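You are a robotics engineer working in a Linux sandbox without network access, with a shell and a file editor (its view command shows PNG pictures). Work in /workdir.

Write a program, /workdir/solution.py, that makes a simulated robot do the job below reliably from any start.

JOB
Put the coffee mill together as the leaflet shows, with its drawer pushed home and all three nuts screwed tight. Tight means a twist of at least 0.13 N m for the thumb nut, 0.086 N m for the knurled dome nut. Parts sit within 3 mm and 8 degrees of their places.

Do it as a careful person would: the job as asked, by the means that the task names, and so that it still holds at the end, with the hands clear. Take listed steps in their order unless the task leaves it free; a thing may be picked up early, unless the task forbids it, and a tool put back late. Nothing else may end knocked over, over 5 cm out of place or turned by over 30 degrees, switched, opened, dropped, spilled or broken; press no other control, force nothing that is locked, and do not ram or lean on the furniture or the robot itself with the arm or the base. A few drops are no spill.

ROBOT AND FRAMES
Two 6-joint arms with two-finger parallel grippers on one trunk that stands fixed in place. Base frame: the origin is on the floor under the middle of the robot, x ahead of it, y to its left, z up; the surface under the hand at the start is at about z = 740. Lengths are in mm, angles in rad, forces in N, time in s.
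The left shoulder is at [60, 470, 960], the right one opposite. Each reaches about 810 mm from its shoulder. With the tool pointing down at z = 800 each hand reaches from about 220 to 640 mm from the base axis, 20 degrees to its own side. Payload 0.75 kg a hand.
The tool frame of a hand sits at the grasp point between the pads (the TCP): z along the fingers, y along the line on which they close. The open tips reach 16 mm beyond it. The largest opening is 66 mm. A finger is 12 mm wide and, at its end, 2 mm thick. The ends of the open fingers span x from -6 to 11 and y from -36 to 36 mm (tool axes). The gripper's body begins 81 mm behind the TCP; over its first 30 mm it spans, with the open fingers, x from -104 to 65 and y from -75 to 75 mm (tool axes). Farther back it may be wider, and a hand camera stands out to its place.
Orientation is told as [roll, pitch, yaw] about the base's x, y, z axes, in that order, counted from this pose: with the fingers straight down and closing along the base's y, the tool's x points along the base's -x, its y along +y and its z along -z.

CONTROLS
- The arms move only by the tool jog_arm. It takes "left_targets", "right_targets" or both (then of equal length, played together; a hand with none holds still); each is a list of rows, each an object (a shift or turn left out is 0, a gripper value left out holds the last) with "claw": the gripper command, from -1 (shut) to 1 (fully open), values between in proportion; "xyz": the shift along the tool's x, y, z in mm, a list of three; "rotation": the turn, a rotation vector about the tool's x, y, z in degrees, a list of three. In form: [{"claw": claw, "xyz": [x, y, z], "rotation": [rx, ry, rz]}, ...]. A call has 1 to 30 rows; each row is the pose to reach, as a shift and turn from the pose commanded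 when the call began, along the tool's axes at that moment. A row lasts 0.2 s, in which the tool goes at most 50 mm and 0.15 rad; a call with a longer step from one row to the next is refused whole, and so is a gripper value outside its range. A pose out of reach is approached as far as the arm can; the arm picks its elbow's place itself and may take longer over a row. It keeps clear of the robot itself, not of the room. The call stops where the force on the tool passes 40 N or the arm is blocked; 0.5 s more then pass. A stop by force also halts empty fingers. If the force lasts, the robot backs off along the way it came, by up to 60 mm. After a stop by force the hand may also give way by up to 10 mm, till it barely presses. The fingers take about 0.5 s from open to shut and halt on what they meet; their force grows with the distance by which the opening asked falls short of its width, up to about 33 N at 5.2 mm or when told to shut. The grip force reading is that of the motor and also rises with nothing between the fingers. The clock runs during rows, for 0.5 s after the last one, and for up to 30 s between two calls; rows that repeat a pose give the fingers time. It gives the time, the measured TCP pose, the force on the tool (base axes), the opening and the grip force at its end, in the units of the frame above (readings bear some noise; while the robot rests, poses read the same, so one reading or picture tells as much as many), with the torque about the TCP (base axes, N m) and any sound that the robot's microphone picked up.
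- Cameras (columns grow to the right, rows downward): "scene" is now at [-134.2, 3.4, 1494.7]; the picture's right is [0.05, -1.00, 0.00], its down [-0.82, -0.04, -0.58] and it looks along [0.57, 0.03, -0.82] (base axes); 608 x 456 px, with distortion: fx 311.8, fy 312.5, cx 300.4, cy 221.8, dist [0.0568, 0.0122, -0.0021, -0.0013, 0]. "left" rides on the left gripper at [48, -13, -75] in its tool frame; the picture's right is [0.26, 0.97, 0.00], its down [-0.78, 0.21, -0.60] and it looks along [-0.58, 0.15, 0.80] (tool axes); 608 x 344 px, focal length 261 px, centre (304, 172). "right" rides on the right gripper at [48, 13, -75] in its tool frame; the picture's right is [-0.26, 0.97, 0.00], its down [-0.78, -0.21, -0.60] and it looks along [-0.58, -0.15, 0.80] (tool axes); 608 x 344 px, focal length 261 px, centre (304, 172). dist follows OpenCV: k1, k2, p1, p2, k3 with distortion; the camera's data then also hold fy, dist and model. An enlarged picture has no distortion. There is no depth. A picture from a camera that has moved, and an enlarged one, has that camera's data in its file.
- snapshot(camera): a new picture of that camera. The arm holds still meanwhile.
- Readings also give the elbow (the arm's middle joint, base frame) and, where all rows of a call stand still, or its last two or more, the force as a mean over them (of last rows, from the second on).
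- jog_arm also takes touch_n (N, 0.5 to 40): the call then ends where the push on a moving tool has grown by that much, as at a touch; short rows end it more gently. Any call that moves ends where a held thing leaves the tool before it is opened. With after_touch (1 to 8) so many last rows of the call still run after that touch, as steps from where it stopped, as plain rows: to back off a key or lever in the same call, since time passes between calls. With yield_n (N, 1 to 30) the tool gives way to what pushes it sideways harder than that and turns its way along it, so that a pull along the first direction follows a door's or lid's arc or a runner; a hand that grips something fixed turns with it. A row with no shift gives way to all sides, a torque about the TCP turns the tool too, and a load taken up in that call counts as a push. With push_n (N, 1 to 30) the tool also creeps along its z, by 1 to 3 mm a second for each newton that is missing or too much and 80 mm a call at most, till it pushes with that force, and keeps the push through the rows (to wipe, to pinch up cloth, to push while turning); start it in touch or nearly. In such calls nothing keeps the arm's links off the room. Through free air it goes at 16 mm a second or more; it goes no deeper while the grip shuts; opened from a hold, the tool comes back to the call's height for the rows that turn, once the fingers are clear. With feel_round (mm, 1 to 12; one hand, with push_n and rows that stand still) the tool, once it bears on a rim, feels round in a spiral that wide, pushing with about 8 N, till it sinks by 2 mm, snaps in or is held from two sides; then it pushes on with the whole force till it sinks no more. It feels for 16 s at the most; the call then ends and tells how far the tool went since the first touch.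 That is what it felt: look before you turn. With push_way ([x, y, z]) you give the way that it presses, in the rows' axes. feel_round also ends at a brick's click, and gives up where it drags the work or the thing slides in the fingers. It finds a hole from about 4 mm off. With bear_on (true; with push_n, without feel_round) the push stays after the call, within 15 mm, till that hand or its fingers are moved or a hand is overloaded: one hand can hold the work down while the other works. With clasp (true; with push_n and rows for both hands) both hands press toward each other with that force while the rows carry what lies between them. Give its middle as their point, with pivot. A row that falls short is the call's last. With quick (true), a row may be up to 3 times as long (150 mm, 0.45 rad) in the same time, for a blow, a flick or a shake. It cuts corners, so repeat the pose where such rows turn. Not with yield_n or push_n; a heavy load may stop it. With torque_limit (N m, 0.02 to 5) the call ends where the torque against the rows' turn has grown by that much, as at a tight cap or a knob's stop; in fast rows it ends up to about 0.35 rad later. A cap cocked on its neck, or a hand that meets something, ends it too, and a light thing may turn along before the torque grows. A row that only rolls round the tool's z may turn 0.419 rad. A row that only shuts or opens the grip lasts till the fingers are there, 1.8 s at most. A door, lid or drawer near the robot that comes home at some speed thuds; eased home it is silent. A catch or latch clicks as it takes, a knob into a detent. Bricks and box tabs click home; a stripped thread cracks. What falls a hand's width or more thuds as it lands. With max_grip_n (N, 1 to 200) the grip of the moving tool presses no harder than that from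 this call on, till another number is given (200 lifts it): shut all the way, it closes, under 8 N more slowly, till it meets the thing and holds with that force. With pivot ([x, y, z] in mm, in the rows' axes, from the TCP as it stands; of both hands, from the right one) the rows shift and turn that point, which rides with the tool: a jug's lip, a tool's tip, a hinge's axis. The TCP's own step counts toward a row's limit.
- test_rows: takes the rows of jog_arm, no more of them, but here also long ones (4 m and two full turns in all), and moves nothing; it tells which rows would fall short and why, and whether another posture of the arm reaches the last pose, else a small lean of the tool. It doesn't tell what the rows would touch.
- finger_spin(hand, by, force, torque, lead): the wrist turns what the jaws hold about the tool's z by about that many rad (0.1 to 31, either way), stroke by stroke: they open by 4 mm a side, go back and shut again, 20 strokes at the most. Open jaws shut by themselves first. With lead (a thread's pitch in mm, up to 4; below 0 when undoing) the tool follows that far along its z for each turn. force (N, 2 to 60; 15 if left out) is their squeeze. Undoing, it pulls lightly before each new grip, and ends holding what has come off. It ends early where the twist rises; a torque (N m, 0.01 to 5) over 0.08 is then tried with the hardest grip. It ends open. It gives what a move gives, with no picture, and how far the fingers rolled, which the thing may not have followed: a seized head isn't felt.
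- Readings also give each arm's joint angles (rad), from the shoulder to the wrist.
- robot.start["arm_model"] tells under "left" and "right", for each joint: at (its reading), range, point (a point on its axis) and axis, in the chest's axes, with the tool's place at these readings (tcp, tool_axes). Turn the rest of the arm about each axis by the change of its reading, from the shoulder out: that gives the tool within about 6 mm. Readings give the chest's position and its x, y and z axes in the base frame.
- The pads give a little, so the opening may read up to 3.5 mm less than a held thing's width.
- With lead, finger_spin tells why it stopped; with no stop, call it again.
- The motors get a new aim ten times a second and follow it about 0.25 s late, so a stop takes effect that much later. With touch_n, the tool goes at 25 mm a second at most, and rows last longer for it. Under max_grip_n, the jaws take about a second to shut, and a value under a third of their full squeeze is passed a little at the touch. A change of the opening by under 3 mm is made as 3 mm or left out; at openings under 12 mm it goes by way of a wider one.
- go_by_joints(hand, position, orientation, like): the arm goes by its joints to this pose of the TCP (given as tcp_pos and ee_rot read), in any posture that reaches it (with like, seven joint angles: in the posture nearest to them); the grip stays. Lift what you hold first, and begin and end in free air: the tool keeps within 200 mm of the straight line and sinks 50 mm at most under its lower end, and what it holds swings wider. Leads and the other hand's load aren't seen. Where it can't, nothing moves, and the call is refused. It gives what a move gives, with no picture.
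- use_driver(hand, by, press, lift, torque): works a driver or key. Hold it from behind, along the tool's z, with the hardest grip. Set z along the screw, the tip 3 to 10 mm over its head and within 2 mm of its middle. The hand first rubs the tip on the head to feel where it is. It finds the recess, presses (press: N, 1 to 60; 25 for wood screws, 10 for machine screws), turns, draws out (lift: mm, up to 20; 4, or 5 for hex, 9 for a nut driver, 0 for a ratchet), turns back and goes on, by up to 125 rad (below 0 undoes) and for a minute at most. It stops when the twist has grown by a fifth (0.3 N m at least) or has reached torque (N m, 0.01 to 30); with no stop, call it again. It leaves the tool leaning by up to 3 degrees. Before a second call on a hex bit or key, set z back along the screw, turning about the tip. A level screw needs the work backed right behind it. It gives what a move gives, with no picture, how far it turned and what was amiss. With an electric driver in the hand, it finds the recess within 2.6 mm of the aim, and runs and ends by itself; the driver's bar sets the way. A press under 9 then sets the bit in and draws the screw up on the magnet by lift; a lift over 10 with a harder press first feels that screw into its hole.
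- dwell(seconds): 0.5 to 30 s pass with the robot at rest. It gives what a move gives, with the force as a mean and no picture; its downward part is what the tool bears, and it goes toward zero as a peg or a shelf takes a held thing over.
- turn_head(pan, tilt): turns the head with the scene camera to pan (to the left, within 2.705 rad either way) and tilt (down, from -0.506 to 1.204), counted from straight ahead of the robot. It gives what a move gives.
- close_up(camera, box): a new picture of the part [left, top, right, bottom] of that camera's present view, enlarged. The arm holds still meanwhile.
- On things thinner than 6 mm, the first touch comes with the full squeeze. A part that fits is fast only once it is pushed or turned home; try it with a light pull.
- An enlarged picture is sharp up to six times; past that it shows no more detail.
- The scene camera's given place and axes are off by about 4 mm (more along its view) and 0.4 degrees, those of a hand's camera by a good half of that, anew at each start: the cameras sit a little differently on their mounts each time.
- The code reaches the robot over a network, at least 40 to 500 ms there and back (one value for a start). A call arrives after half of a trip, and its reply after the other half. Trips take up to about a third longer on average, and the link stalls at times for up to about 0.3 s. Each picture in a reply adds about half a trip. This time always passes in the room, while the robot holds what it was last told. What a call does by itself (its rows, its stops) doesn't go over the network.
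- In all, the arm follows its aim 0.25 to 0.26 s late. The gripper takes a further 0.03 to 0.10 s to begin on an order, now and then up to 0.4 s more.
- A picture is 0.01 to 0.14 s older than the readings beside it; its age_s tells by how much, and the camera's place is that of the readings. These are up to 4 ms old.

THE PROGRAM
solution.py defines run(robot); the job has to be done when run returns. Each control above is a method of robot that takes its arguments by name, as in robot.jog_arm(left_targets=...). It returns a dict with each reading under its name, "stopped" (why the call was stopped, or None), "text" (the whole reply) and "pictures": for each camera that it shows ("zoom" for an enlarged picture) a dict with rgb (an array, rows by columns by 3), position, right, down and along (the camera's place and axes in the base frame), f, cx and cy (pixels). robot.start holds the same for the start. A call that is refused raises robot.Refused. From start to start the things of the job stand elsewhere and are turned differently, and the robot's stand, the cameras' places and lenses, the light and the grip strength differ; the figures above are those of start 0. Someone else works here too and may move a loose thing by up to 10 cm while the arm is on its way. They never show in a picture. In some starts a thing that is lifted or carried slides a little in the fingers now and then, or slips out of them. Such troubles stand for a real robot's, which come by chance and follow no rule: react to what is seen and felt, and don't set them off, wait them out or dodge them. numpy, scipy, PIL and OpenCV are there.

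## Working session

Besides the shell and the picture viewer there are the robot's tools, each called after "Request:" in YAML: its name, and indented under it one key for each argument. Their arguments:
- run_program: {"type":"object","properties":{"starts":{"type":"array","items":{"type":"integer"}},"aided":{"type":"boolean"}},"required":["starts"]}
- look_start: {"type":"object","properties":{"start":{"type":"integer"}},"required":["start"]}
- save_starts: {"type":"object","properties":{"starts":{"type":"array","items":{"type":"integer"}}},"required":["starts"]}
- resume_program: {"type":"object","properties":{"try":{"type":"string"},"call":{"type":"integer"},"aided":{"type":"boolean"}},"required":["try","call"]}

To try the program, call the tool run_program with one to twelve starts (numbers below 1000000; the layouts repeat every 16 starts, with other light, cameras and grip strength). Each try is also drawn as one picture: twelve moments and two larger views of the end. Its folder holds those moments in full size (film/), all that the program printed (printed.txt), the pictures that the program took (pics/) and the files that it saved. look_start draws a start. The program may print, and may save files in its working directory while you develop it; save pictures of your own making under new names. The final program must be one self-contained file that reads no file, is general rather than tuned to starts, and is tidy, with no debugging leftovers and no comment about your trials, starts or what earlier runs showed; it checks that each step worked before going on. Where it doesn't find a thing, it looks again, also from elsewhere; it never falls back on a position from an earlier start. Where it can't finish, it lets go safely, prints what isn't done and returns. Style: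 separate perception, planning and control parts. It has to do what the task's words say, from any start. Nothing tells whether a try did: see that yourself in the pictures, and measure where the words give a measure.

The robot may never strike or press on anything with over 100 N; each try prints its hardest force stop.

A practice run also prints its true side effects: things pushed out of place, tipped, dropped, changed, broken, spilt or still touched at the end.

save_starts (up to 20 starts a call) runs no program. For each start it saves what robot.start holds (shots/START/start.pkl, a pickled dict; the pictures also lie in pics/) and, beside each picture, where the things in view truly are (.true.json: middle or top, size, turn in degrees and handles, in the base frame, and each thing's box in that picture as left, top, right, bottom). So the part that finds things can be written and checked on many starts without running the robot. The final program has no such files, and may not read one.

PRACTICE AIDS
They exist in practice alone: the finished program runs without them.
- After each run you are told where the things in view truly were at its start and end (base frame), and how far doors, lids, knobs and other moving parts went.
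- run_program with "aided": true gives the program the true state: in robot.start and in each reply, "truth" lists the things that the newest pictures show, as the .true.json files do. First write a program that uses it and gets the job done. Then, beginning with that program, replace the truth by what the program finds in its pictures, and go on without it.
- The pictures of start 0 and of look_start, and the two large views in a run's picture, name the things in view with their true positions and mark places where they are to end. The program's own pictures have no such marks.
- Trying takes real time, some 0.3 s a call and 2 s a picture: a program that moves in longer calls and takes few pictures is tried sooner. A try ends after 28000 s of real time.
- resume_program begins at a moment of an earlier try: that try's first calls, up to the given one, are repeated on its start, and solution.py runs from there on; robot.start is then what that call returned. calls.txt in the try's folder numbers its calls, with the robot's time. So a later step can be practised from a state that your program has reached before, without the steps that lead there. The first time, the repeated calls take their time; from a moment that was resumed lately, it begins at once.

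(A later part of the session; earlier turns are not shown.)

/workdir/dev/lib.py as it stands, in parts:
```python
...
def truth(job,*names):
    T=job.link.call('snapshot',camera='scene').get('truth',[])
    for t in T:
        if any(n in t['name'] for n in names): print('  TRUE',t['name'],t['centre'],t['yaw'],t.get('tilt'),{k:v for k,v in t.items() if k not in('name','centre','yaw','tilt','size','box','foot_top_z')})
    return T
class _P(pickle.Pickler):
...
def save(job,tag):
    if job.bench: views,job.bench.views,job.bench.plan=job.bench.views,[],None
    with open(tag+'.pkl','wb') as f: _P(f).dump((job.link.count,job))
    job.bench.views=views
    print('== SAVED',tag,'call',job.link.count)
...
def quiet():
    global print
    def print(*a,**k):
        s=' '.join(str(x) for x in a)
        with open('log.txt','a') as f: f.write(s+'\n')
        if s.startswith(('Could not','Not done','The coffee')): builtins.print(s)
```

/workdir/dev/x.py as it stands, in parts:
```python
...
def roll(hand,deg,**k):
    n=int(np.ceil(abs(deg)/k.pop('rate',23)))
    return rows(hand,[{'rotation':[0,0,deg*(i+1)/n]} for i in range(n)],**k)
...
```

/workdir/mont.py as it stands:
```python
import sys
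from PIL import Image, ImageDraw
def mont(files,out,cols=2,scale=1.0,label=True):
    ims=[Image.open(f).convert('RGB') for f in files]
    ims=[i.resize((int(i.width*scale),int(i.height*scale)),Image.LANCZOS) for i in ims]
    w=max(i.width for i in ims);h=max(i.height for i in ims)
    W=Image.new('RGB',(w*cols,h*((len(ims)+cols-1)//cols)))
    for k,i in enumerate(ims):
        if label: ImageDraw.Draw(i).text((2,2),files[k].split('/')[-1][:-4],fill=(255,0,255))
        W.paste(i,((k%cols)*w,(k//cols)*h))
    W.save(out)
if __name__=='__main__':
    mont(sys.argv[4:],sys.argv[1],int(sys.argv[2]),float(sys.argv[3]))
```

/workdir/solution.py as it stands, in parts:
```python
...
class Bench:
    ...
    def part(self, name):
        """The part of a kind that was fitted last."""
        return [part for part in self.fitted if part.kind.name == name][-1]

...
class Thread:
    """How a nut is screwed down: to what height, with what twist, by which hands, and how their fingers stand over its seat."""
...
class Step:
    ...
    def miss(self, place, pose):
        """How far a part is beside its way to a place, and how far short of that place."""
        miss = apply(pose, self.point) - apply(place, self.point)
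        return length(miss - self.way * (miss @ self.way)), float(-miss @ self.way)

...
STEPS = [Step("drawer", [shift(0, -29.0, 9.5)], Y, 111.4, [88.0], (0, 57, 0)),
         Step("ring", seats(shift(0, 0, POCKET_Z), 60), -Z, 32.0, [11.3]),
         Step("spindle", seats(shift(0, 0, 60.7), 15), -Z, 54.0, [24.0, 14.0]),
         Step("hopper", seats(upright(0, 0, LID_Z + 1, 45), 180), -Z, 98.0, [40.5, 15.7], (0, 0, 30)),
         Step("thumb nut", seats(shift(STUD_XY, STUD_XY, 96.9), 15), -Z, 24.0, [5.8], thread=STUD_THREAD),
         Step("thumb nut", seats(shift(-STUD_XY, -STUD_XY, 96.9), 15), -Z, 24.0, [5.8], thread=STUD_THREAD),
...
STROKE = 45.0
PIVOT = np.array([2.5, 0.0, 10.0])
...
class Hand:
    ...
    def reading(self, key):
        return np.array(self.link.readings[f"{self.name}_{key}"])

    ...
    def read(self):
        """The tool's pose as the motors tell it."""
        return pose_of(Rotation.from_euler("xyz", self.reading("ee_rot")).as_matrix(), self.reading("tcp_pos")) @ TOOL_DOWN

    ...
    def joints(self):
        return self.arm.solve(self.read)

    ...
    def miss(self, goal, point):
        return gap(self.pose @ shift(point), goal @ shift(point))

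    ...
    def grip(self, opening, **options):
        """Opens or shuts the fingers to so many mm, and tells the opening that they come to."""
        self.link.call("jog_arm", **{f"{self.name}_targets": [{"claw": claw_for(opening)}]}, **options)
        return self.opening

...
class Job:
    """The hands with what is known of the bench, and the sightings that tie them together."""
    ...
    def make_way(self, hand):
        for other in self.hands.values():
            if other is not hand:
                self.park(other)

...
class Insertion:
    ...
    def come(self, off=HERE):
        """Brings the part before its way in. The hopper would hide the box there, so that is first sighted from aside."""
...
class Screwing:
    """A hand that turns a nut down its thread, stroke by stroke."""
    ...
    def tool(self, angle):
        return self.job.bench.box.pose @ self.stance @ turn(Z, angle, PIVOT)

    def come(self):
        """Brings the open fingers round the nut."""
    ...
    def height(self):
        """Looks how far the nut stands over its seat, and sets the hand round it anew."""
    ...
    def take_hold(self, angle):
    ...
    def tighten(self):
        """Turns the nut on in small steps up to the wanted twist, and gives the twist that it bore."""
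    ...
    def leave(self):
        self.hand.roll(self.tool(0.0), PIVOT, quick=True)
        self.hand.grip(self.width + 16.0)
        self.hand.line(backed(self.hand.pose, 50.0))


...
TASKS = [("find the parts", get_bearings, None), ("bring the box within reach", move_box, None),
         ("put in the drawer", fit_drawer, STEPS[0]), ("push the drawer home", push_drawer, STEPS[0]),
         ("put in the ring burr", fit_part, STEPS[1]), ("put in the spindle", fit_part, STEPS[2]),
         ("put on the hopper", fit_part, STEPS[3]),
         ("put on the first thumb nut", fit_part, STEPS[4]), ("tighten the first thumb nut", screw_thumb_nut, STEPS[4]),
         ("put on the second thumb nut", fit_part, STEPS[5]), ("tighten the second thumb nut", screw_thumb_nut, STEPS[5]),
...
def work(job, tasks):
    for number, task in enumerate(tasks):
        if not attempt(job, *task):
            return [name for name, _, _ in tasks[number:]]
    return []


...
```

Request:
run_program:
  starts: [56,57,58,59,60,61,62,63,64,65,66,67]
  aided: false

```text
start 56: the program ran to its end; ended at 1121 s after 757 calls; force stops 0; side effects: none; picture: runs/048_start56/film.png
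truly, at the start (base frame, mm): coffee mill box middle [459.0, 16.0, 791.0], turned -114.0 degrees; mill drawer middle [536.0, 329.0, 769.0], turned -148.0 degrees; ring burr middle [570.0, 181.0, 762.0], turned -36.0 degrees; burr spindle middle [636.0, 201.0, 804.0], turned -84.0 degrees; mill hopper middle [644.0, -262.0, 776.0], turned 2.0 degrees; mill crank middle [408.0, -277.0, 765.0], turned 59.0 degrees; thumb nut middle [475.0, -126.0, 758.0], turned -129.0 degrees; thumb nut middle [521.0, -141.0, 758.0], turned -173.0 degrees; knurled dome nut middle [496.0, -332.0, 750.0], turned 156.0 degrees; burr board middle [562.0, 238.0, 752.0], turned -84.0 degrees; hopper board middle [545.0, -205.0, 745.0], turned -90.0 degrees
truly, at the end (base frame, mm): coffee mill box middle [308.0, -78.0, 791.0], turned -179.0 degrees; mill drawer middle [308.0, -49.0, 769.0], turned -179.0 degrees; ring burr middle [309.0, -78.0, 827.0], turned -119.0 degrees; burr spindle middle [308.0, -77.0, 855.0], turned -75.0 degrees; mill hopper middle [309.0, -77.0, 853.0], turned 46.0 degrees; mill crank middle [266.0, -76.0, 903.0], turned -180.0 degrees; thumb nut middle [257.0, -131.0, 839.0], turned -90.0 degrees; thumb nut middle [360.0, -25.0, 839.0], turned -158.0 degrees; knurled dome nut middle [307.0, -76.0, 908.0], turned 148.0 degrees
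The coffee mill is put together.

start 57: the program ran to its end; ended at 1326 s after 824 calls; force stops 0; side effects: none; picture: runs/048_start57/film.png
truly, at the start (base frame, mm): coffee mill box middle [525.0, -40.0, 791.0], turned 17.0 degrees; mill drawer middle [457.0, 220.0, 769.0], turned 3.0 degrees; ring burr middle [574.0, 216.0, 762.0], turned -49.0 degrees; burr spindle middle [625.0, 133.0, 804.0], turned -86.0 degrees; mill hopper middle [605.0, -255.0, 776.0], turned -90.0 degrees; mill crank middle [464.0, -284.0, 768.0], turned -36.0 degrees; thumb nut middle [536.0, -186.0, 758.0], turned -124.0 degrees; thumb nut middle [478.0, -168.0, 758.0], turned 136.0 degrees; knurled dome nut middle [379.0, -297.0, 750.0], turned -12.0 degrees; hopper board middle [545.0, -255.0, 745.0], turned -90.0 degrees; burr board middle [552.0, 172.0, 752.0], turned -86.0 degrees
truly, at the end (base frame, mm): coffee mill box middle [309.0, -77.0, 791.0], turned 175.0 degrees; mill drawer middle [311.0, -48.0, 769.0], turned 174.0 degrees; ring burr middle [309.0, -77.0, 827.0], turned -66.0 degrees; burr spindle middle [309.0, -76.0, 855.0], turned -82.0 degrees; mill hopper middle [309.0, -76.0, 853.0], turned -140.0 degrees; mill crank middle [266.0, -71.0, 903.0], turned 174.0 degrees; thumb nut middle [366.0, -30.0, 839.0], turned -132.0 degrees; thumb nut middle [252.0, -124.0, 839.0], turned -12.0 degrees; knurled dome nut middle [308.0, -75.0, 908.0], turned 48.0 degrees
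The coffee mill is put together.

start 58: the program ran to its end; ended at 1198 s after 783 calls; force stops 0; side effects: none; picture: runs/048_start58/film.png
truly, at the start (base frame, mm): coffee mill box middle [500.0, -48.0, 791.0], turned -84.0 degrees; mill drawer middle [572.0, 105.0, 769.0], turned -174.0 degrees; ring burr middle [431.0, 248.0, 759.0], turned -111.0 degrees; burr spindle middle [629.0, 126.0, 804.0], turned -88.0 degrees; mill hopper middle [635.0, -346.0, 776.0], turned 139.0 degrees; mill crank middle [440.0, -290.0, 768.0], turned 94.0 degrees; thumb nut middle [520.0, -195.0, 758.0], turned 90.0 degrees; thumb nut middle [520.0, -255.0, 758.0], turned 90.0 degrees; knurled dome nut middle [460.0, -373.0, 750.0], turned 100.0 degrees; burr board middle [558.0, 168.0, 752.0], turned -88.0 degrees
truly, at the end (base frame, mm): coffee mill box middle [298.0, -98.0, 791.0], turned 179.0 degrees; mill drawer middle [298.0, -68.0, 769.0], turned 179.0 degrees; ring burr middle [298.0, -98.0, 827.0], turned -61.0 degrees; burr spindle middle [298.0, -97.0, 855.0], turned -78.0 degrees; mill hopper middle [298.0, -97.0, 853.0], turned 44.0 degrees; mill crank middle [255.0, -94.0, 903.0], turned 177.0 degrees; thumb nut middle [245.0, -148.0, 839.0], turned -55.0 degrees; thumb nut middle [351.0, -47.0, 839.0], turned 158.0 degrees; knurled dome nut middle [297.0, -96.0, 908.0], turned 89.0 degrees
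Could not put in the drawer: the box is not where it was.
The coffee mill is put together.

start 59: the program ran to its end; ended at 1236 s after 784 calls; force stops 0; side effects: none; picture: runs/048_start59/film.png
truly, at the start (base frame, mm): coffee mill box middle [566.0, 6.0, 791.0], turned 82.0 degrees; mill drawer middle [432.0, 261.0, 769.0], turned -48.0 degrees; ring burr middle [567.0, 301.0, 760.0], turned -86.0 degrees; burr spindle middle [626.0, 151.0, 804.0], turned -91.0 degrees; mill hopper middle [605.0, -205.0, 776.0], turned -90.0 degrees; mill crank middle [408.0, -299.0, 765.0], turned 55.0 degrees; thumb nut middle [534.0, -148.0, 758.0], turned 108.0 degrees; thumb nut middle [600.0, -331.0, 748.0], turned 17.0 degrees; knurled dome nut middle [546.0, -337.0, 750.0], turned 88.0 degrees; hopper board middle [545.0, -205.0, 745.0], turned -90.0 degrees; burr board middle [557.0, 198.0, 752.0], turned -91.0 degrees
truly, at the end (base frame, mm): coffee mill box middle [287.0, -79.0, 791.0], turned -180.0 degrees; mill drawer middle [286.0, -50.0, 769.0], turned -179.0 degrees; ring burr middle [286.0, -79.0, 827.0], turned -120.0 degrees; burr spindle middle [287.0, -78.0, 855.0], turned -135.0 degrees; mill hopper middle [287.0, -78.0, 853.0], turned -135.0 degrees; mill crank middle [244.0, -77.0, 903.0], turned 179.0 degrees; thumb nut middle [235.0, -131.0, 839.0], turned -92.0 degrees; thumb nut middle [339.0, -27.0, 839.0], turned -34.0 degrees; knurled dome nut middle [286.0, -78.0, 908.0], turned -123.0 degrees
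Could not put in the drawer: the drawer is not where it was.
The coffee mill is put together.

start 60: the program ran to its end; ended at 1415 s after 878 calls; force stops 0; side effects: none; picture: runs/048_start60/film.png
truly, at the start (base frame, mm): coffee mill box middle [493.0, -76.0, 791.0], turned -106.0 degrees; mill drawer middle [521.0, 239.0, 769.0], turned 69.0 degrees; ring burr middle [630.0, 223.0, 762.0], turned 157.0 degrees; burr spindle middle [641.0, 93.0, 804.0], turned -90.0 degrees; mill hopper middle [620.0, -355.0, 776.0], turned 3.0 degrees; mill crank middle [460.0, -306.0, 768.0], turned -90.0 degrees; thumb nut middle [480.0, -231.0, 758.0], turned -88.0 degrees; thumb nut middle [527.0, -236.0, 758.0], turned 116.0 degrees; knurled dome nut middle [377.0, -333.0, 750.0], turned 105.0 degrees; hopper board middle [545.0, -305.0, 745.0], turned -90.0 degrees; burr board middle [571.0, 138.0, 752.0], turned -90.0 degrees
truly, at the end (base frame, mm): coffee mill box middle [292.0, -77.0, 791.0], turned -174.0 degrees; mill drawer middle [288.0, -48.0, 769.0], turned -174.0 degrees; ring burr middle [292.0, -77.0, 827.0], turned 67.0 degrees; burr spindle middle [292.0, -76.0, 855.0], turned -70.0 degrees; mill hopper middle [292.0, -76.0, 853.0], turned -129.0 degrees; mill crank middle [249.0, -80.0, 903.0], turned -174.0 degrees; thumb nut middle [246.0, -134.0, 839.0], turned -82.0 degrees; thumb nut middle [338.0, -20.0, 839.0], turned 104.0 degrees; knurled dome nut middle [290.0, -75.0, 908.0], turned -104.0 degrees
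truly, parts that move: light switch rocker turns from -7 (shut) to 7 (open) degrees: -7 at the start, -7 to -7 on the way, -7 at the end
Could not put in the drawer: the drawer is not where it was.
Could not put on the second thumb nut: the thumb nut has slipped out of the fingers.
The coffee mill is put together.

start 61: the program ran to its end; ended at 1574 s after 806 calls; force stops 0; side effects: none; picture: runs/048_start61/film.png
truly, at the start (base frame, mm): coffee mill box middle [439.0, 14.0, 791.0], turned -64.0 degrees; mill drawer middle [589.0, 280.0, 769.0], turned 63.0 degrees; ring burr middle [446.0, 158.0, 762.0], turned 74.0 degrees; burr spindle middle [615.0, 180.0, 804.0], turned -90.0 degrees; mill hopper middle [605.0, -205.0, 776.0], turned -90.0 degrees; mill crank middle [390.0, -278.0, 764.0], turned -1.0 degrees; thumb nut middle [460.0, -139.0, 758.0], turned -5.0 degrees; thumb nut middle [520.0, -205.0, 758.0], turned 90.0 degrees; knurled dome nut middle [475.0, -255.0, 760.0], turned 70.0 degrees; hopper board middle [545.0, -205.0, 745.0], turned -90.0 degrees; burr board middle [545.0, 225.0, 752.0], turned -90.0 degrees
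truly, at the end (base frame, mm): coffee mill box middle [303.0, -89.0, 791.0], turned -177.0 degrees; mill drawer middle [302.0, -59.0, 769.0], turned -177.0 degrees; ring burr middle [303.0, -89.0, 827.0], turned -57.0 degrees; burr spindle middle [302.0, -88.0, 855.0], turned -73.0 degrees; mill hopper middle [303.0, -88.0, 853.0], turned -132.0 degrees; mill crank middle [260.0, -89.0, 903.0], turned -179.0 degrees; thumb nut middle [254.0, -143.0, 839.0], turned 144.0 degrees; thumb nut middle [352.0, -34.0, 839.0], turned 28.0 degrees; knurled dome nut middle [301.0, -88.0, 908.0], turned -162.0 degrees
The coffee mill is put together.

start 62: the program ran to its end; ended at 1189 s after 791 calls; force stops 0; side effects: none; picture: runs/048_start62/film.png
truly, at the start (base frame, mm): coffee mill box middle [480.0, 1.0, 791.0], turned 100.0 degrees; mill drawer middle [493.0, 314.0, 769.0], turned -112.0 degrees; ring burr middle [623.0, 293.0, 762.0], turned 159.0 degrees; burr spindle middle [620.0, 186.0, 804.0], turned -82.0 degrees; mill hopper middle [605.0, -205.0, 776.0], turned -90.0 degrees; mill crank middle [561.0, -326.0, 758.0], turned 179.0 degrees; thumb nut middle [432.0, -131.0, 758.0], turned 68.0 degrees; thumb nut middle [512.0, -189.0, 758.0], turned 23.0 degrees; knurled dome nut middle [414.0, -312.0, 750.0], turned -75.0 degrees; burr board middle [544.0, 220.0, 752.0], turned -82.0 degrees; hopper board middle [545.0, -205.0, 745.0], turned -90.0 degrees
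truly, at the end (base frame, mm): coffee mill box middle [298.0, -78.0, 791.0], turned 178.0 degrees; mill drawer middle [299.0, -49.0, 769.0], turned 178.0 degrees; ring burr middle [298.0, -77.0, 827.0], turned 58.0 degrees; burr spindle middle [298.0, -78.0, 855.0], turned -77.0 degrees; mill hopper middle [298.0, -78.0, 853.0], turned -137.0 degrees; mill crank middle [256.0, -76.0, 904.0], turned 178.0 degrees; thumb nut middle [244.0, -128.0, 839.0], turned 148.0 degrees; thumb nut middle [351.0, -27.0, 839.0], turned 15.0 degrees; knurled dome nut middle [297.0, -78.0, 908.0], turned -42.0 degrees
The coffee mill is put together.

start 63: the program ran to its end; ended at 1623 s after 990 calls; force stops 0; side effects: none; picture: runs/048_start63/film.png
truly, at the start (base frame, mm): coffee mill box middle [521.0, -46.0, 791.0], turned -81.0 degrees; mill drawer middle [498.0, 248.0, 769.0], turned 162.0 degrees; ring burr middle [405.0, 142.0, 758.0], turned 163.0 degrees; burr spindle middle [611.0, 117.0, 804.0], turned -95.0 degrees; mill hopper middle [605.0, -255.0, 776.0], turned -90.0 degrees; mill crank middle [460.0, -256.0, 768.0], turned -90.0 degrees; thumb nut middle [525.0, -167.0, 758.0], turned 162.0 degrees; thumb nut middle [533.0, -216.0, 758.0], turned 41.0 degrees; knurled dome nut middle [485.0, -381.0, 750.0], turned 93.0 degrees; burr board middle [545.0, 168.0, 752.0], turned -95.0 degrees; hopper board middle [545.0, -255.0, 745.0], turned -90.0 degrees
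truly, at the end (base frame, mm): coffee mill box middle [290.0, -82.0, 791.0], turned -177.0 degrees; mill drawer middle [288.0, -53.0, 769.0], turned -177.0 degrees; ring burr middle [290.0, -82.0, 827.0], turned -117.0 degrees; burr spindle middle [289.0, -83.0, 855.0], turned 166.0 degrees; mill hopper middle [289.0, -83.0, 853.0], turned -132.0 degrees; mill crank middle [247.0, -84.0, 903.0], turned -178.0 degrees; thumb nut middle [241.0, -137.0, 839.0], turned -60.0 degrees; thumb nut middle [339.0, -28.0, 839.0], turned 57.0 degrees; knurled dome nut middle [288.0, -83.0, 908.0], turned -84.0 degrees
Could not put in the drawer: the drawer has slipped out of the fingers.
Could not put in the spindle: the spindle does not go in.
The coffee mill is put together.

start 64: the program ran to its end; ended at 1365 s after 785 calls; force stops 0; side effects: none; picture: runs/048_start64/film.png
truly, at the start (base frame, mm): coffee mill box middle [440.0, 120.0, 791.0], turned -164.0 degrees; mill drawer middle [534.0, 431.0, 768.0], turned 68.0 degrees; ring burr middle [410.0, 258.0, 759.0], turned 86.0 degrees; burr spindle middle [613.0, 280.0, 804.0], turned -93.0 degrees; mill hopper middle [613.0, -136.0, 776.0], turned 80.0 degrees; mill crank middle [460.0, -106.0, 768.0], turned -90.0 degrees; thumb nut middle [428.0, -28.0, 758.0], turned -35.0 degrees; thumb nut middle [525.0, -39.0, 758.0], turned -108.0 degrees; knurled dome nut middle [492.0, -208.0, 760.0], turned 148.0 degrees; hopper board middle [545.0, -105.0, 745.0], turned -90.0 degrees; burr board middle [545.0, 328.0, 752.0], turned -93.0 degrees
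truly, at the end (base frame, mm): coffee mill box middle [303.0, -83.0, 791.0], turned -179.0 degrees; mill drawer middle [302.0, -54.0, 769.0], turned -179.0 degrees; ring burr middle [303.0, -83.0, 827.0], turned -59.0 degrees; burr spindle middle [302.0, -83.0, 855.0], turned -75.0 degrees; mill hopper middle [303.0, -82.0, 853.0], turned -134.0 degrees; mill crank middle [260.0, -82.0, 903.0], turned -180.0 degrees; thumb nut middle [252.0, -136.0, 839.0], turned 139.0 degrees; thumb nut middle [354.0, -30.0, 839.0], turned -37.0 degrees; knurled dome nut middle [302.0, -82.0, 908.0], turned 34.0 degrees; burr board middle [545.0, 329.0, 752.0], turned -93.0 degrees
The coffee mill is put together.

start 65: the program ran to its end; ended at 4784 s after 2391 calls; force stops 0; side effects: none; picture: runs/048_start65/film.png
truly, at the start (base frame, mm): coffee mill box middle [585.0, 14.0, 791.0], turned 80.0 degrees; mill drawer middle [500.0, 296.0, 769.0], turned 143.0 degrees; ring burr middle [492.0, 176.0, 762.0], turned -5.0 degrees; burr spindle middle [667.0, 184.0, 804.0], turned -90.0 degrees; mill hopper middle [655.0, -205.0, 776.0], turned -90.0 degrees; mill crank middle [423.0, -264.0, 758.0], turned 24.0 degrees; thumb nut middle [553.0, -165.0, 758.0], turned -104.0 degrees; thumb nut middle [494.0, -156.0, 758.0], turned 69.0 degrees; knurled dome nut middle [576.0, -355.0, 750.0], turned -166.0 degrees; hopper board middle [595.0, -205.0, 745.0], turned -90.0 degrees
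truly, at the end (base frame, mm): coffee mill box middle [291.0, -87.0, 791.0], turned 177.0 degrees; mill drawer middle [293.0, -58.0, 769.0], turned 178.0 degrees; ring burr middle [291.0, -87.0, 827.0], turned -123.0 degrees; burr spindle middle [292.0, -87.0, 855.0], turned -166.0 degrees; mill hopper middle [292.0, -87.0, 853.0], turned -138.0 degrees; mill crank middle [423.0, -264.0, 758.0], turned 24.0 degrees; thumb nut middle [553.0, -165.0, 758.0], turned -104.0 degrees; thumb nut middle [236.0, -136.0, 839.0], turned 65.0 degrees; knurled dome nut middle [576.0, -355.0, 750.0], turned -166.0 degrees
Could not put in the ring burr: the ring has slipped out of the fingers.
Could not put on the first thumb nut: the thumb nut has slipped out of the fingers.
Could not tighten the first thumb nut: the thumb nut does not come tight.
Could not tighten the first thumb nut: the thumb nut does not come tight.
Could not tighten the first thumb nut: the thumb nut does not come tight.
Could not tighten the first thumb nut: the thumb nut does not come tight.
Could not tighten the first thumb nut: the thumb nut does not come tight.
Not done: tighten the first thumb nut, put on the second thumb nut, tighten the second thumb nut, put on the crank, put on the dome nut, tighten the dome nut, turn the crank as the leaflet shows, see that the drawer is still home.

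start 66: the program ran to its end; ended at 1508 s after 858 calls; force stops 0; side effects: none; picture: runs/048_start66/film.png
truly, at the start (base frame, mm): coffee mill box middle [460.0, 105.0, 791.0], turned 0.0 degrees; mill drawer middle [437.0, 384.0, 769.0], turned 115.0 degrees; ring burr middle [507.0, 274.0, 762.0], turned 12.0 degrees; burr spindle middle [614.0, 284.0, 804.0], turned -94.0 degrees; mill hopper middle [605.0, -105.0, 776.0], turned -90.0 degrees; mill crank middle [383.0, -143.0, 758.0], turned 39.0 degrees; thumb nut middle [468.0, -72.0, 758.0], turned 45.0 degrees; thumb nut middle [520.0, -105.0, 758.0], turned 90.0 degrees; knurled dome nut middle [436.0, -226.0, 750.0], turned 101.0 degrees; hopper board middle [545.0, -105.0, 745.0], turned -90.0 degrees; burr board middle [548.0, 334.0, 752.0], turned -94.0 degrees
truly, at the end (base frame, mm): coffee mill box middle [305.0, -25.0, 791.0], turned -176.0 degrees; mill drawer middle [302.0, 4.0, 769.0], turned -176.0 degrees; ring burr middle [305.0, -25.0, 827.0], turned -115.0 degrees; burr spindle middle [305.0, -25.0, 855.0], turned -132.0 degrees; mill hopper middle [305.0, -25.0, 853.0], turned -131.0 degrees; mill crank middle [263.0, -27.0, 904.0], turned -177.0 degrees; thumb nut middle [257.0, -81.0, 839.0], turned -166.0 degrees; thumb nut middle [353.0, 30.0, 839.0], turned 88.0 degrees; knurled dome nut middle [305.0, -25.0, 908.0], turned -64.0 degrees; burr board middle [547.0, 334.0, 752.0], turned -94.0 degrees
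Could not put on the hopper: the box is not where it was.
Could not put on the hopper: the box is not where it was.
Could not put on the dome nut: the dome nut is not where it was.
The coffee mill is put together.

start 67: the program ran to its end; ended at 1432 s after 795 calls; force stops 0; side effects: none; picture: runs/048_start67/film.png
truly, at the start (base frame, mm): coffee mill box middle [525.0, 70.0, 791.0], turned -107.0 degrees; mill drawer middle [575.0, 379.0, 768.0], turned -166.0 degrees; ring burr middle [483.0, 277.0, 762.0], turned 82.0 degrees; burr spindle middle [627.0, 228.0, 804.0], turned -91.0 degrees; mill hopper middle [605.0, -155.0, 776.0], turned -90.0 degrees; mill crank middle [451.0, -287.0, 764.0], turned 133.0 degrees; thumb nut middle [567.0, -283.0, 748.0], turned -25.0 degrees; thumb nut middle [492.0, -134.0, 758.0], turned 150.0 degrees; knurled dome nut middle [473.0, -180.0, 760.0], turned 147.0 degrees; burr board middle [558.0, 274.0, 752.0], turned -91.0 degrees; hopper board middle [545.0, -155.0, 745.0], turned -90.0 degrees
truly, at the end (base frame, mm): coffee mill box middle [302.0, -77.0, 791.0], turned -179.0 degrees; mill drawer middle [302.0, -48.0, 769.0], turned -179.0 degrees; ring burr middle [302.0, -77.0, 827.0], turned -59.0 degrees; burr spindle middle [302.0, -76.0, 855.0], turned -75.0 degrees; mill hopper middle [302.0, -76.0, 853.0], turned -134.0 degrees; mill crank middle [260.0, -76.0, 903.0], turned -180.0 degrees; thumb nut middle [353.0, -24.0, 839.0], turned -69.0 degrees; thumb nut middle [251.0, -130.0, 839.0], turned 135.0 degrees; knurled dome nut middle [301.0, -76.0, 908.0], turned -44.0 degrees
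The coffee mill is put together.
```

```bash
cd /workdir && cp solution.py solution_048.py && ls runs/048_start65 && ls runs/048_start65/pics | wc -l && sed -n 1,3p runs/048_start65/calls.txt | cut -c1-400 && grep -n "" runs/048_start65/calls.txt | sed -n 380,470p | cut -c1-220
```

```text
calls.txt
film
film.png
pics
printed.txt
solution.py
372
1 0.2 s close_up
2 0.7 s close_up
3 4.7 s jog_arm
380:380 669.7 s jog_arm
381:381 671.0 s jog_arm
382:382 675.5 s jog_arm
383:383 676.8 s jog_arm
384:384 678.7 s jog_arm
385:385 679.9 s jog_arm
386:386 683.4 s jog_arm
387:387 684.6 s jog_arm
388:388 686.1 s jog_arm
389:389 687.3 s jog_arm
390:390 687.6 s close_up
391:391 689.3 s jog_arm
392:392 690.7 s jog_arm
393:393 691.9 s jog_arm
394:394 693.4 s jog_arm
395:395 694.6 s jog_arm
396:396 699.6 s jog_arm
397:397 700.9 s jog_arm
398:398 702.7 s jog_arm
399:399 703.9 s jog_arm
400:400 707.7 s jog_arm
401:401 709.0 s jog_arm
402:402 710.8 s jog_arm
403:403 712.1 s jog_arm
404:404 716.1 s jog_arm
405:405 717.5 s jog_arm
406:406 719.5 s jog_arm
407:407 720.7 s jog_arm
408:408 725.5 s jog_arm
409:409 726.8 s jog_arm
410:410 728.6 s jog_arm
411:411 729.8 s jog_arm
412:412 734.1 s jog_arm
413:413 735.8 s jog_arm
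414:414 737.7 s jog_arm
415:415 738.9 s jog_arm
416:416 744.4 s jog_arm
417:417 745.9 s jog_arm
418:418 747.7 s jog_arm
419:419 749.0 s jog_arm
420:420 754.6 s jog_arm
421:421 755.9 s jog_arm
422:422 757.3 s jog_arm
423:423 758.4 s jog_arm
424:424 758.7 s close_up
425:425 760.4 s jog_arm
426:426 761.9 s jog_arm
427:427 763.1 s jog_arm
428:428 764.5 s jog_arm
429:429 765.7 s jog_arm
430:430 770.2 s jog_arm
431:431 771.7 s jog_arm
432:432 773.5 s jog_arm
433:433 774.8 s jog_arm
434:434 779.8 s jog_arm
435:435 781.1 s jog_arm
436:436 783.0 s jog_arm
437:437 784.3 s jog_arm
438:438 787.7 s jog_arm
439:439 789.0 s jog_arm
440:440 790.8 s jog_arm
441:441 792.0 s jog_arm
442:442 797.1 s jog_arm
443:443 798.6 s jog_arm
444:444 800.4 s jog_arm
445:445 801.6 s jog_arm
446:446 805.7 s jog_arm
447:447 807.1 s jog_arm
448:448 809.1 s jog_arm
449:449 810.3 s jog_arm
450:450 814.5 s jog_arm
451:451 816.1 s jog_arm
452:452 817.9 s jog_arm
453:453 819.1 s jog_arm
454:454 824.2 s jog_arm
455:455 825.4 s jog_arm
456:456 827.0 s jog_arm
457:457 828.2 s jog_arm
458:458 828.6 s close_up
459:459 830.3 s jog_arm
460:460 831.8 s jog_arm
461:461 832.8 s jog_arm
462:462 834.2 s jog_arm
463:463 835.4 s jog_arm
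464:464 840.9 s jog_arm
465:465 842.1 s jog_arm
466:466 843.9 s jog_arm
467:467 845.2 s jog_arm
468:468 850.0 s jog_arm
469:469 851.2 s jog_arm
470:470 853.1 s jog_arm
```

View /workdir/runs/048_start65/film.png

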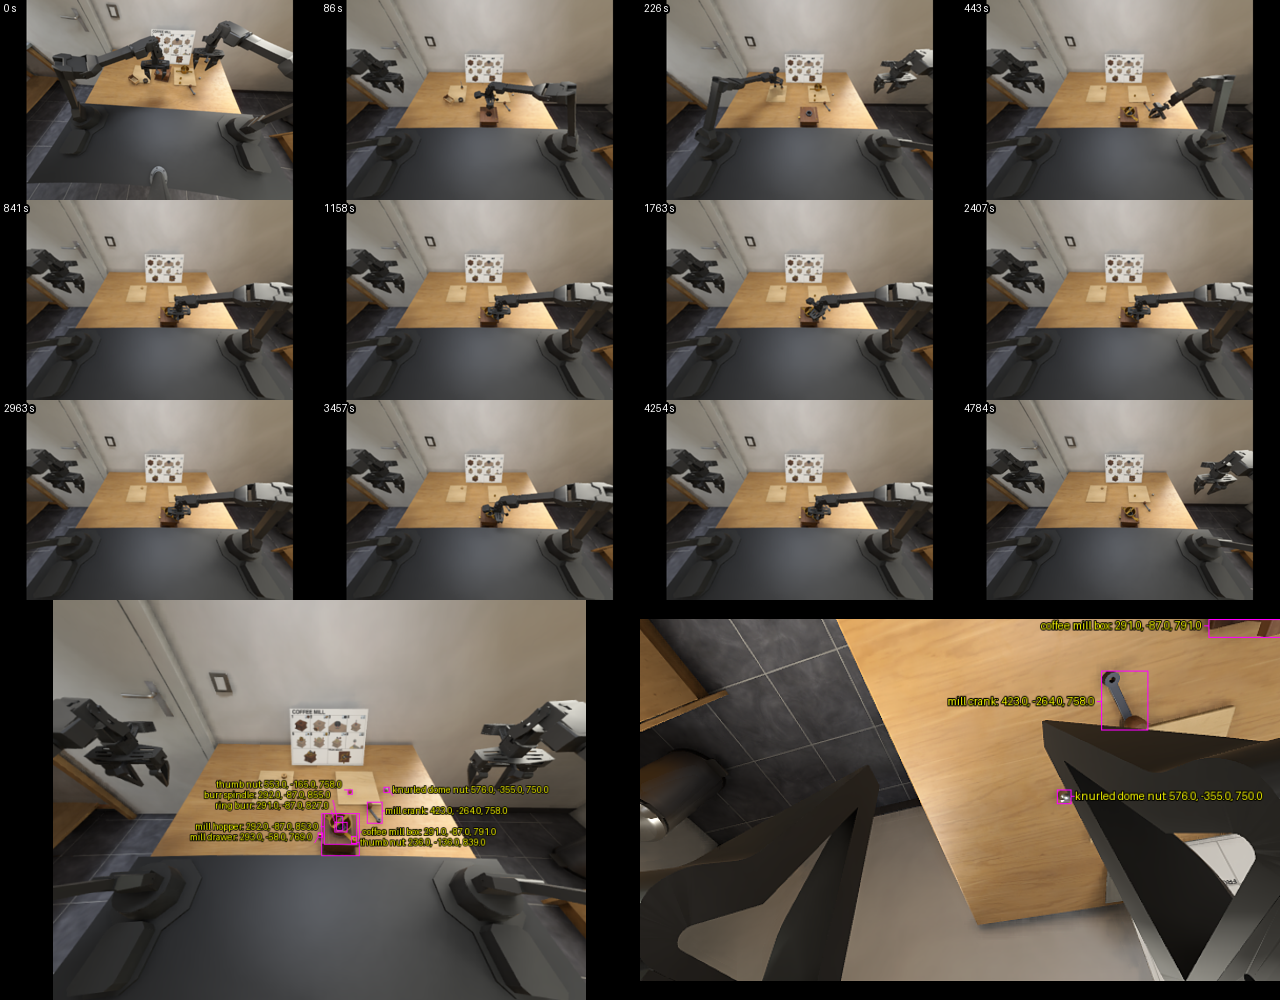

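```bash
cd /workdir && grep -c . runs/048_start65/calls.txt && grep close_up runs/048_start65/calls.txt | awk '{printf "%s:%s ", $1,$2}' | cut -c1-2600; echo; ls runs/048_start65/pics | grep png | sed -n 60,125p | tr '\n' ' '; cat runs/048_start65/printed.txt
```

```text
2391
1:0.2 2:0.7 7:9.4 8:9.8 9:10.3 10:10.8 11:11.3 12:11.8 14:21.7 17:29.6 20:45.6 22:47.6 31:64.3 34:73.7 36:75.7 43:86.1 46:95.5 48:97.3 59:113.1 61:117.7 64:121.2 71:130.4 73:133.1 78:139.6 79:140.2 86:152.0 88:157.5 90:159.5 98:173.8 99:174.3 100:174.8 101:175.3 102:175.8 103:176.3 105:184.9 107:188.7 109:190.7 114:197.5 116:203.4 119:206.7 127:217.1 131:221.9 133:225.9 135:227.9 141:235.7 143:241.3 146:244.8 156:258.4 163:267.9 167:272.7 171:285.1 173:287.2 178:293.5 180:299.6 182:302.3 185:306.9 198:324.6 210:341.2 214:346.0 216:353.1 218:355.1 223:361.8 226:368.1 227:368.6 228:369.1 229:369.6 230:370.1 231:370.6 233:376.9 235:391.6 237:393.6 244:402.9 247:420.7 254:431.8 256:433.8 264:445.0 267:453.4 270:456.9 278:467.3 282:472.2 284:477.1 286:479.2 322:552.3 356:618.5 390:687.6 424:758.7 458:828.6 494:902.1 526:966.6 558:1034.9 590:1100.9 622:1171.9 654:1238.5 687:1307.7 693:1316.5 694:1317.0 695:1317.5 696:1318.0 697:1318.5 698:1319.0 700:1326.1 701:1326.7 703:1329.6 705:1331.4 742:1407.9 774:1474.2 806:1543.2 840:1613.7 874:1688.1 910:1762.8 945:1833.2 978:1902.8 1010:1968.6 1045:2040.8 1079:2109.8 1111:2178.0 1118:2188.2 1119:2188.7 1120:2189.2 1121:2189.7 1122:2190.2 1123:2190.6 1125:2196.7 1126:2197.3 1128:2199.9 1130:2201.9 1164:2269.9 1198:2340.0 1232:2411.4 1266:2483.0 1298:2546.8 1330:2616.7 1362:2684.9 1396:2758.5 1428:2828.1 1460:2896.2 1492:2967.8 1524:3033.5 1532:3045.4 1533:3045.8 1534:3046.3 1535:3046.8 1536:3047.3 1537:3047.8 1539:3054.1 1540:3054.7 1542:3057.4 1544:3059.2 1585:3138.5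 1621:3212.8 1655:3284.5 1687:3352.0 1722:3424.0 1756:3493.3 1789:3561.4 1823:3631.8 1855:3699.2 1889:3765.6 1925:3838.9 1957:3906.3 1965:3918.2 1966:3918.6 1967:3919.1 1968:3919.6 1969:3920.1 1970:3920.6 1972:3927.3 1973:3927.9 1975:3930.6 1977:3932.6 2011:4001.6 2045:4069.1 2079:4140.1 2115:4214.2 2150:4283.7 2184:4354.9 2217:4424.1 2251:4490.5 2284:4561.0 2316:4628.4 2349:4696.3 2384:4772.1 

1337_zoom.png 133_zoom.png 1370_zoom.png 138_zoom.png 1402_zoom.png 141_zoom.png 1435_zoom.png 144_zoom.png 1469_zoom.png 1502_zoom.png 1534_zoom.png 153_zoom.png 1567_zoom.png 157_zoom.png 1599_zoom.png 1607_zoom.png 1608_zoom.png 1609_zoom.png 160_zoom.png 1610_zoom.png 1611_zoom.png 1612_zoom.png 1614_zoom.png 1615_zoom.png 1617_zoom.png 1619_zoom.png 162_zoom.png 1661_zoom.png 168_zoom.png 1697_zoom.png 171_zoom.png 1732_zoom.png 174_zoom.png 1764_zoom.png 1799_zoom.png 1834_zoom.png 185_zoom.png 1867_zoom.png 1901_zoom.png 1934_zoom.png 193_zoom.png 1968_zoom.png 197_zoom.png 2005_zoom.png 202_zoom.png 2037_zoom.png 2045_zoom.png 2046_zoom.png 2047_zoom.png 2048_zoom.png 2049_zoom.png 204_zoom.png 2050_zoom.png 2052_zoom.png 2053_zoom.png 2055_zoom.png 2057_zoom.png 2091_zoom.png 209_zoom.png 211_zoom.png 2126_zoom.png 214_zoom.png 2160_zoom.png 217_zoom.png 2196_zoom.png 2232_zoom.png Could not put in the ring burr: the ring has slipped out of the fingers.
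Could not put on the first thumb nut: the thumb nut has slipped out of the fingers.
Could not tighten the first thumb nut: the thumb nut does not come tight.
Could not tighten the first thumb nut: the thumb nut does not come tight.
Could not tighten the first thumb nut: the thumb nut does not come tight.
Could not tighten the first thumb nut: the thumb nut does not come tight.
Could not tighten the first thumb nut: the thumb nut does not come tight.
Not done: tighten the first thumb nut, put on the second thumb nut, tighten the second thumb nut, put on the crank, put on the dome nut, tighten the dome nut, turn the crank as the leaflet shows, see that the drawer is still home.
```

```bash
cd /workdir && F=$(ls runs/048_start65/pics/*_zoom.png | awk -F/ '{split($NF,a,"_"); print a[1], $0}' | sort -n | awk '$1>=285 && $1<=720{print $2}'); echo $F | tr ' ' '\n' | sed 's/.*pics.//' | tr '\n' ' '; python3 mont.py pics/m.png 4 0.6 $(echo $F | cut -d' ' -f1-20)
```

```text
285_zoom.png 292_zoom.png 294_zoom.png 303_zoom.png 306_zoom.png 309_zoom.png 318_zoom.png 322_zoom.png 324_zoom.png 326_zoom.png 365_zoom.png 401_zoom.png 437_zoom.png 473_zoom.png 508_zoom.png 546_zoom.png 579_zoom.png 612_zoom.png 646_zoom.png 679_zoom.png 712_zoom.png 
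```

View /workdir/pics/m.png

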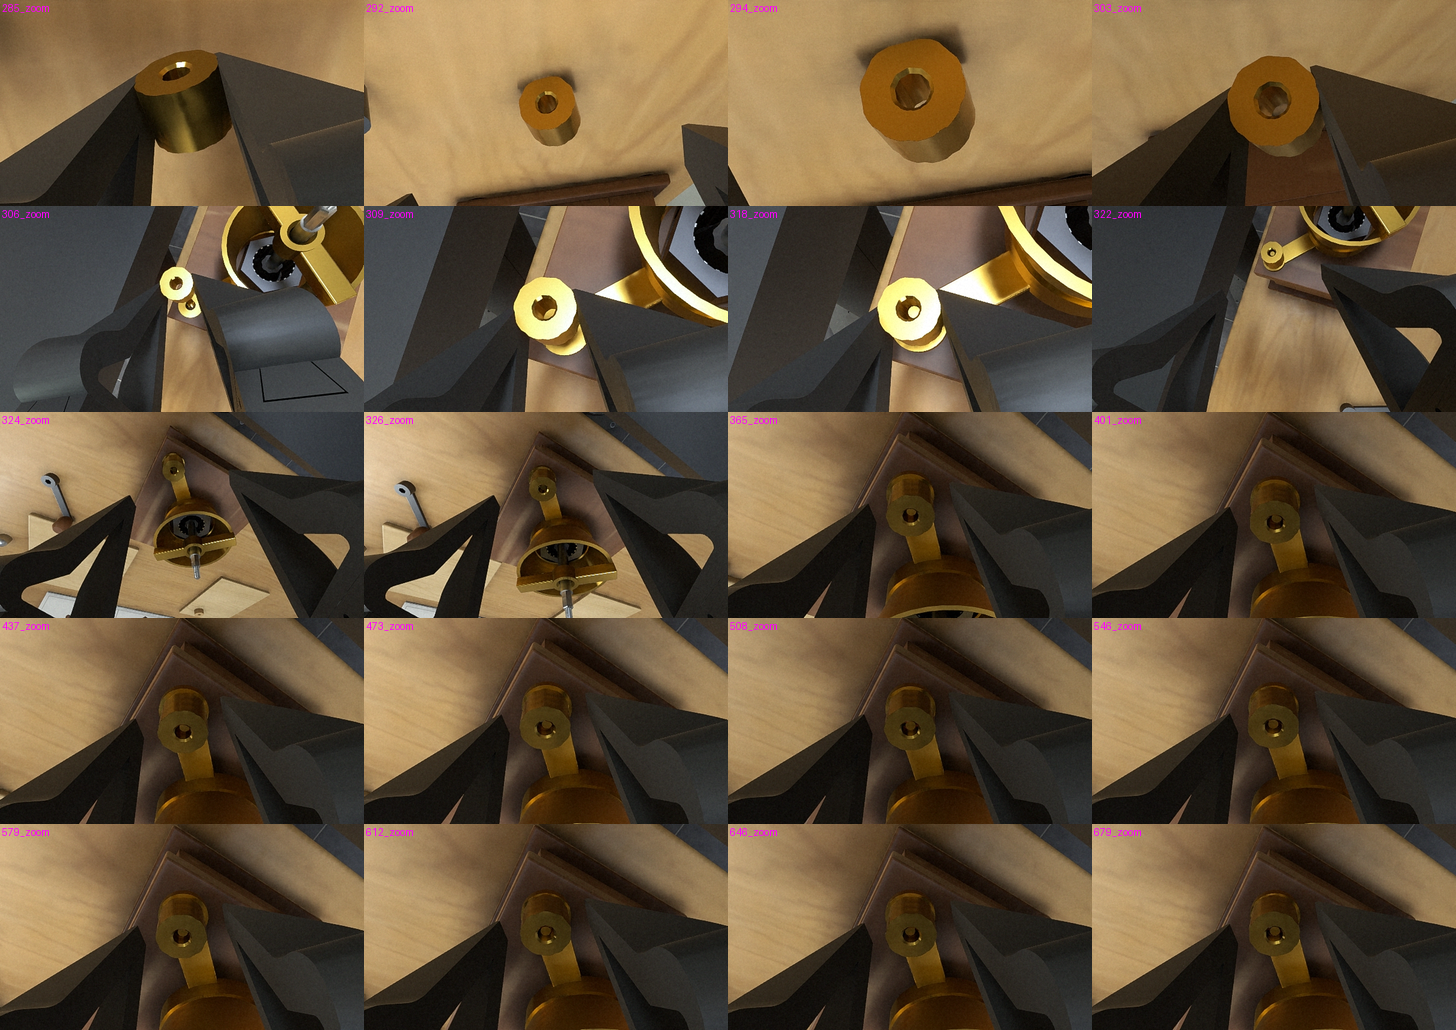

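```bash
cd /workdir
cat > dev/nuttest.py <<'EOF'
exec(open('/workdir/dev/lib.py').read()); exec(open('/workdir/dev/x.py').read()); quiet()
def run(robot):
    job=Job(robot)
    if work(job,TASKS[:8]): return
    step=STEPS[4]
    s=Screwing(job,job.bench.part(step.name),step.thread); job.make_way(s.hand); s.come(); h=s.hand
    def stroke():
        s.take_hold(-STROKE); t0=h.twist; gf=h.reading('grip_force'); op=h.opening; a0=h.joints[5]
        r=h.roll(s.tool(STROKE),PIVOT,torque_limit=0.1); free=r['stopped'] is None
        print('  stroke',h.name,'free' if free else 'STOPPED','t0 %.3f t1 %.3f'%(t0,h.twist),'turn %.0f'%np.degrees(h.joints[5]-a0),'grip %.1f %.1f open %.1f %.1f'%(gf,h.reading('grip_force'),op,h.opening),h.reading('wrist_force'),np.round(h.miss(s.tool(STROKE),PIVOT)[:3],1))
        s.idle+=[h.twist] if free else []
        h.grip(s.width+7.0); return free
    for k in range(5):
        free=all(stroke() for _ in range(7 if k<4 else 3))
        if s.height()<3 and not free: break
    s.idle=s.idle[:14]
    save(job,'seated')
    s.tighten(); truth(job,'thumb')
    for _ in range(2): stroke()
    s.thread=Thread(90.7,0.13,1.0,None,None,None); s.tighten(); s.tighten()
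    for _ in range(2): stroke()
    truth(job,'thumb')
    s.leave()
EOF
cp dev/nuttest.py solution.py; cat dev/x.py | head -30
```

```text
def rows(hand,R,**k):
    return hand.link.call('jog_arm',**{hand.name+'_targets':R},**k)
def roll(hand,deg,**k):
    n=int(np.ceil(abs(deg)/k.pop('rate',23)))
    return rows(hand,[{'rotation':[0,0,deg*(i+1)/n]} for i in range(n)],**k)
def tr(job,*names):
    T=job.link.call('snapshot',camera='scene').get('truth',[])
    return [(t['name'][-5:],*t['centre'],t['yaw']) for t in T if (any(n in t['name'] for n in names) and t['centre'][2]>800) or 'box' in t['name']]
def tq(hand,n=4):
    v=[hand.reading('ft_torque')[2]]
    for i in range(n): hand.link.call('dwell',seconds=0.5); v.append(hand.reading('ft_torque')[2])
    return np.array(v)
def trace(job):
    _play=Hand.play
    def play(self,*a,**k):
        r=_play(self,*a,**k)
        print('   z %.1f'%(self.pose[2,3]), 'slack',np.round(self.slack*1000),'q',np.round(self.joints*1000), self.reading('wrist_force'), 'tw %.2f'%self.twist)
        return r
    Hand.play=play
```

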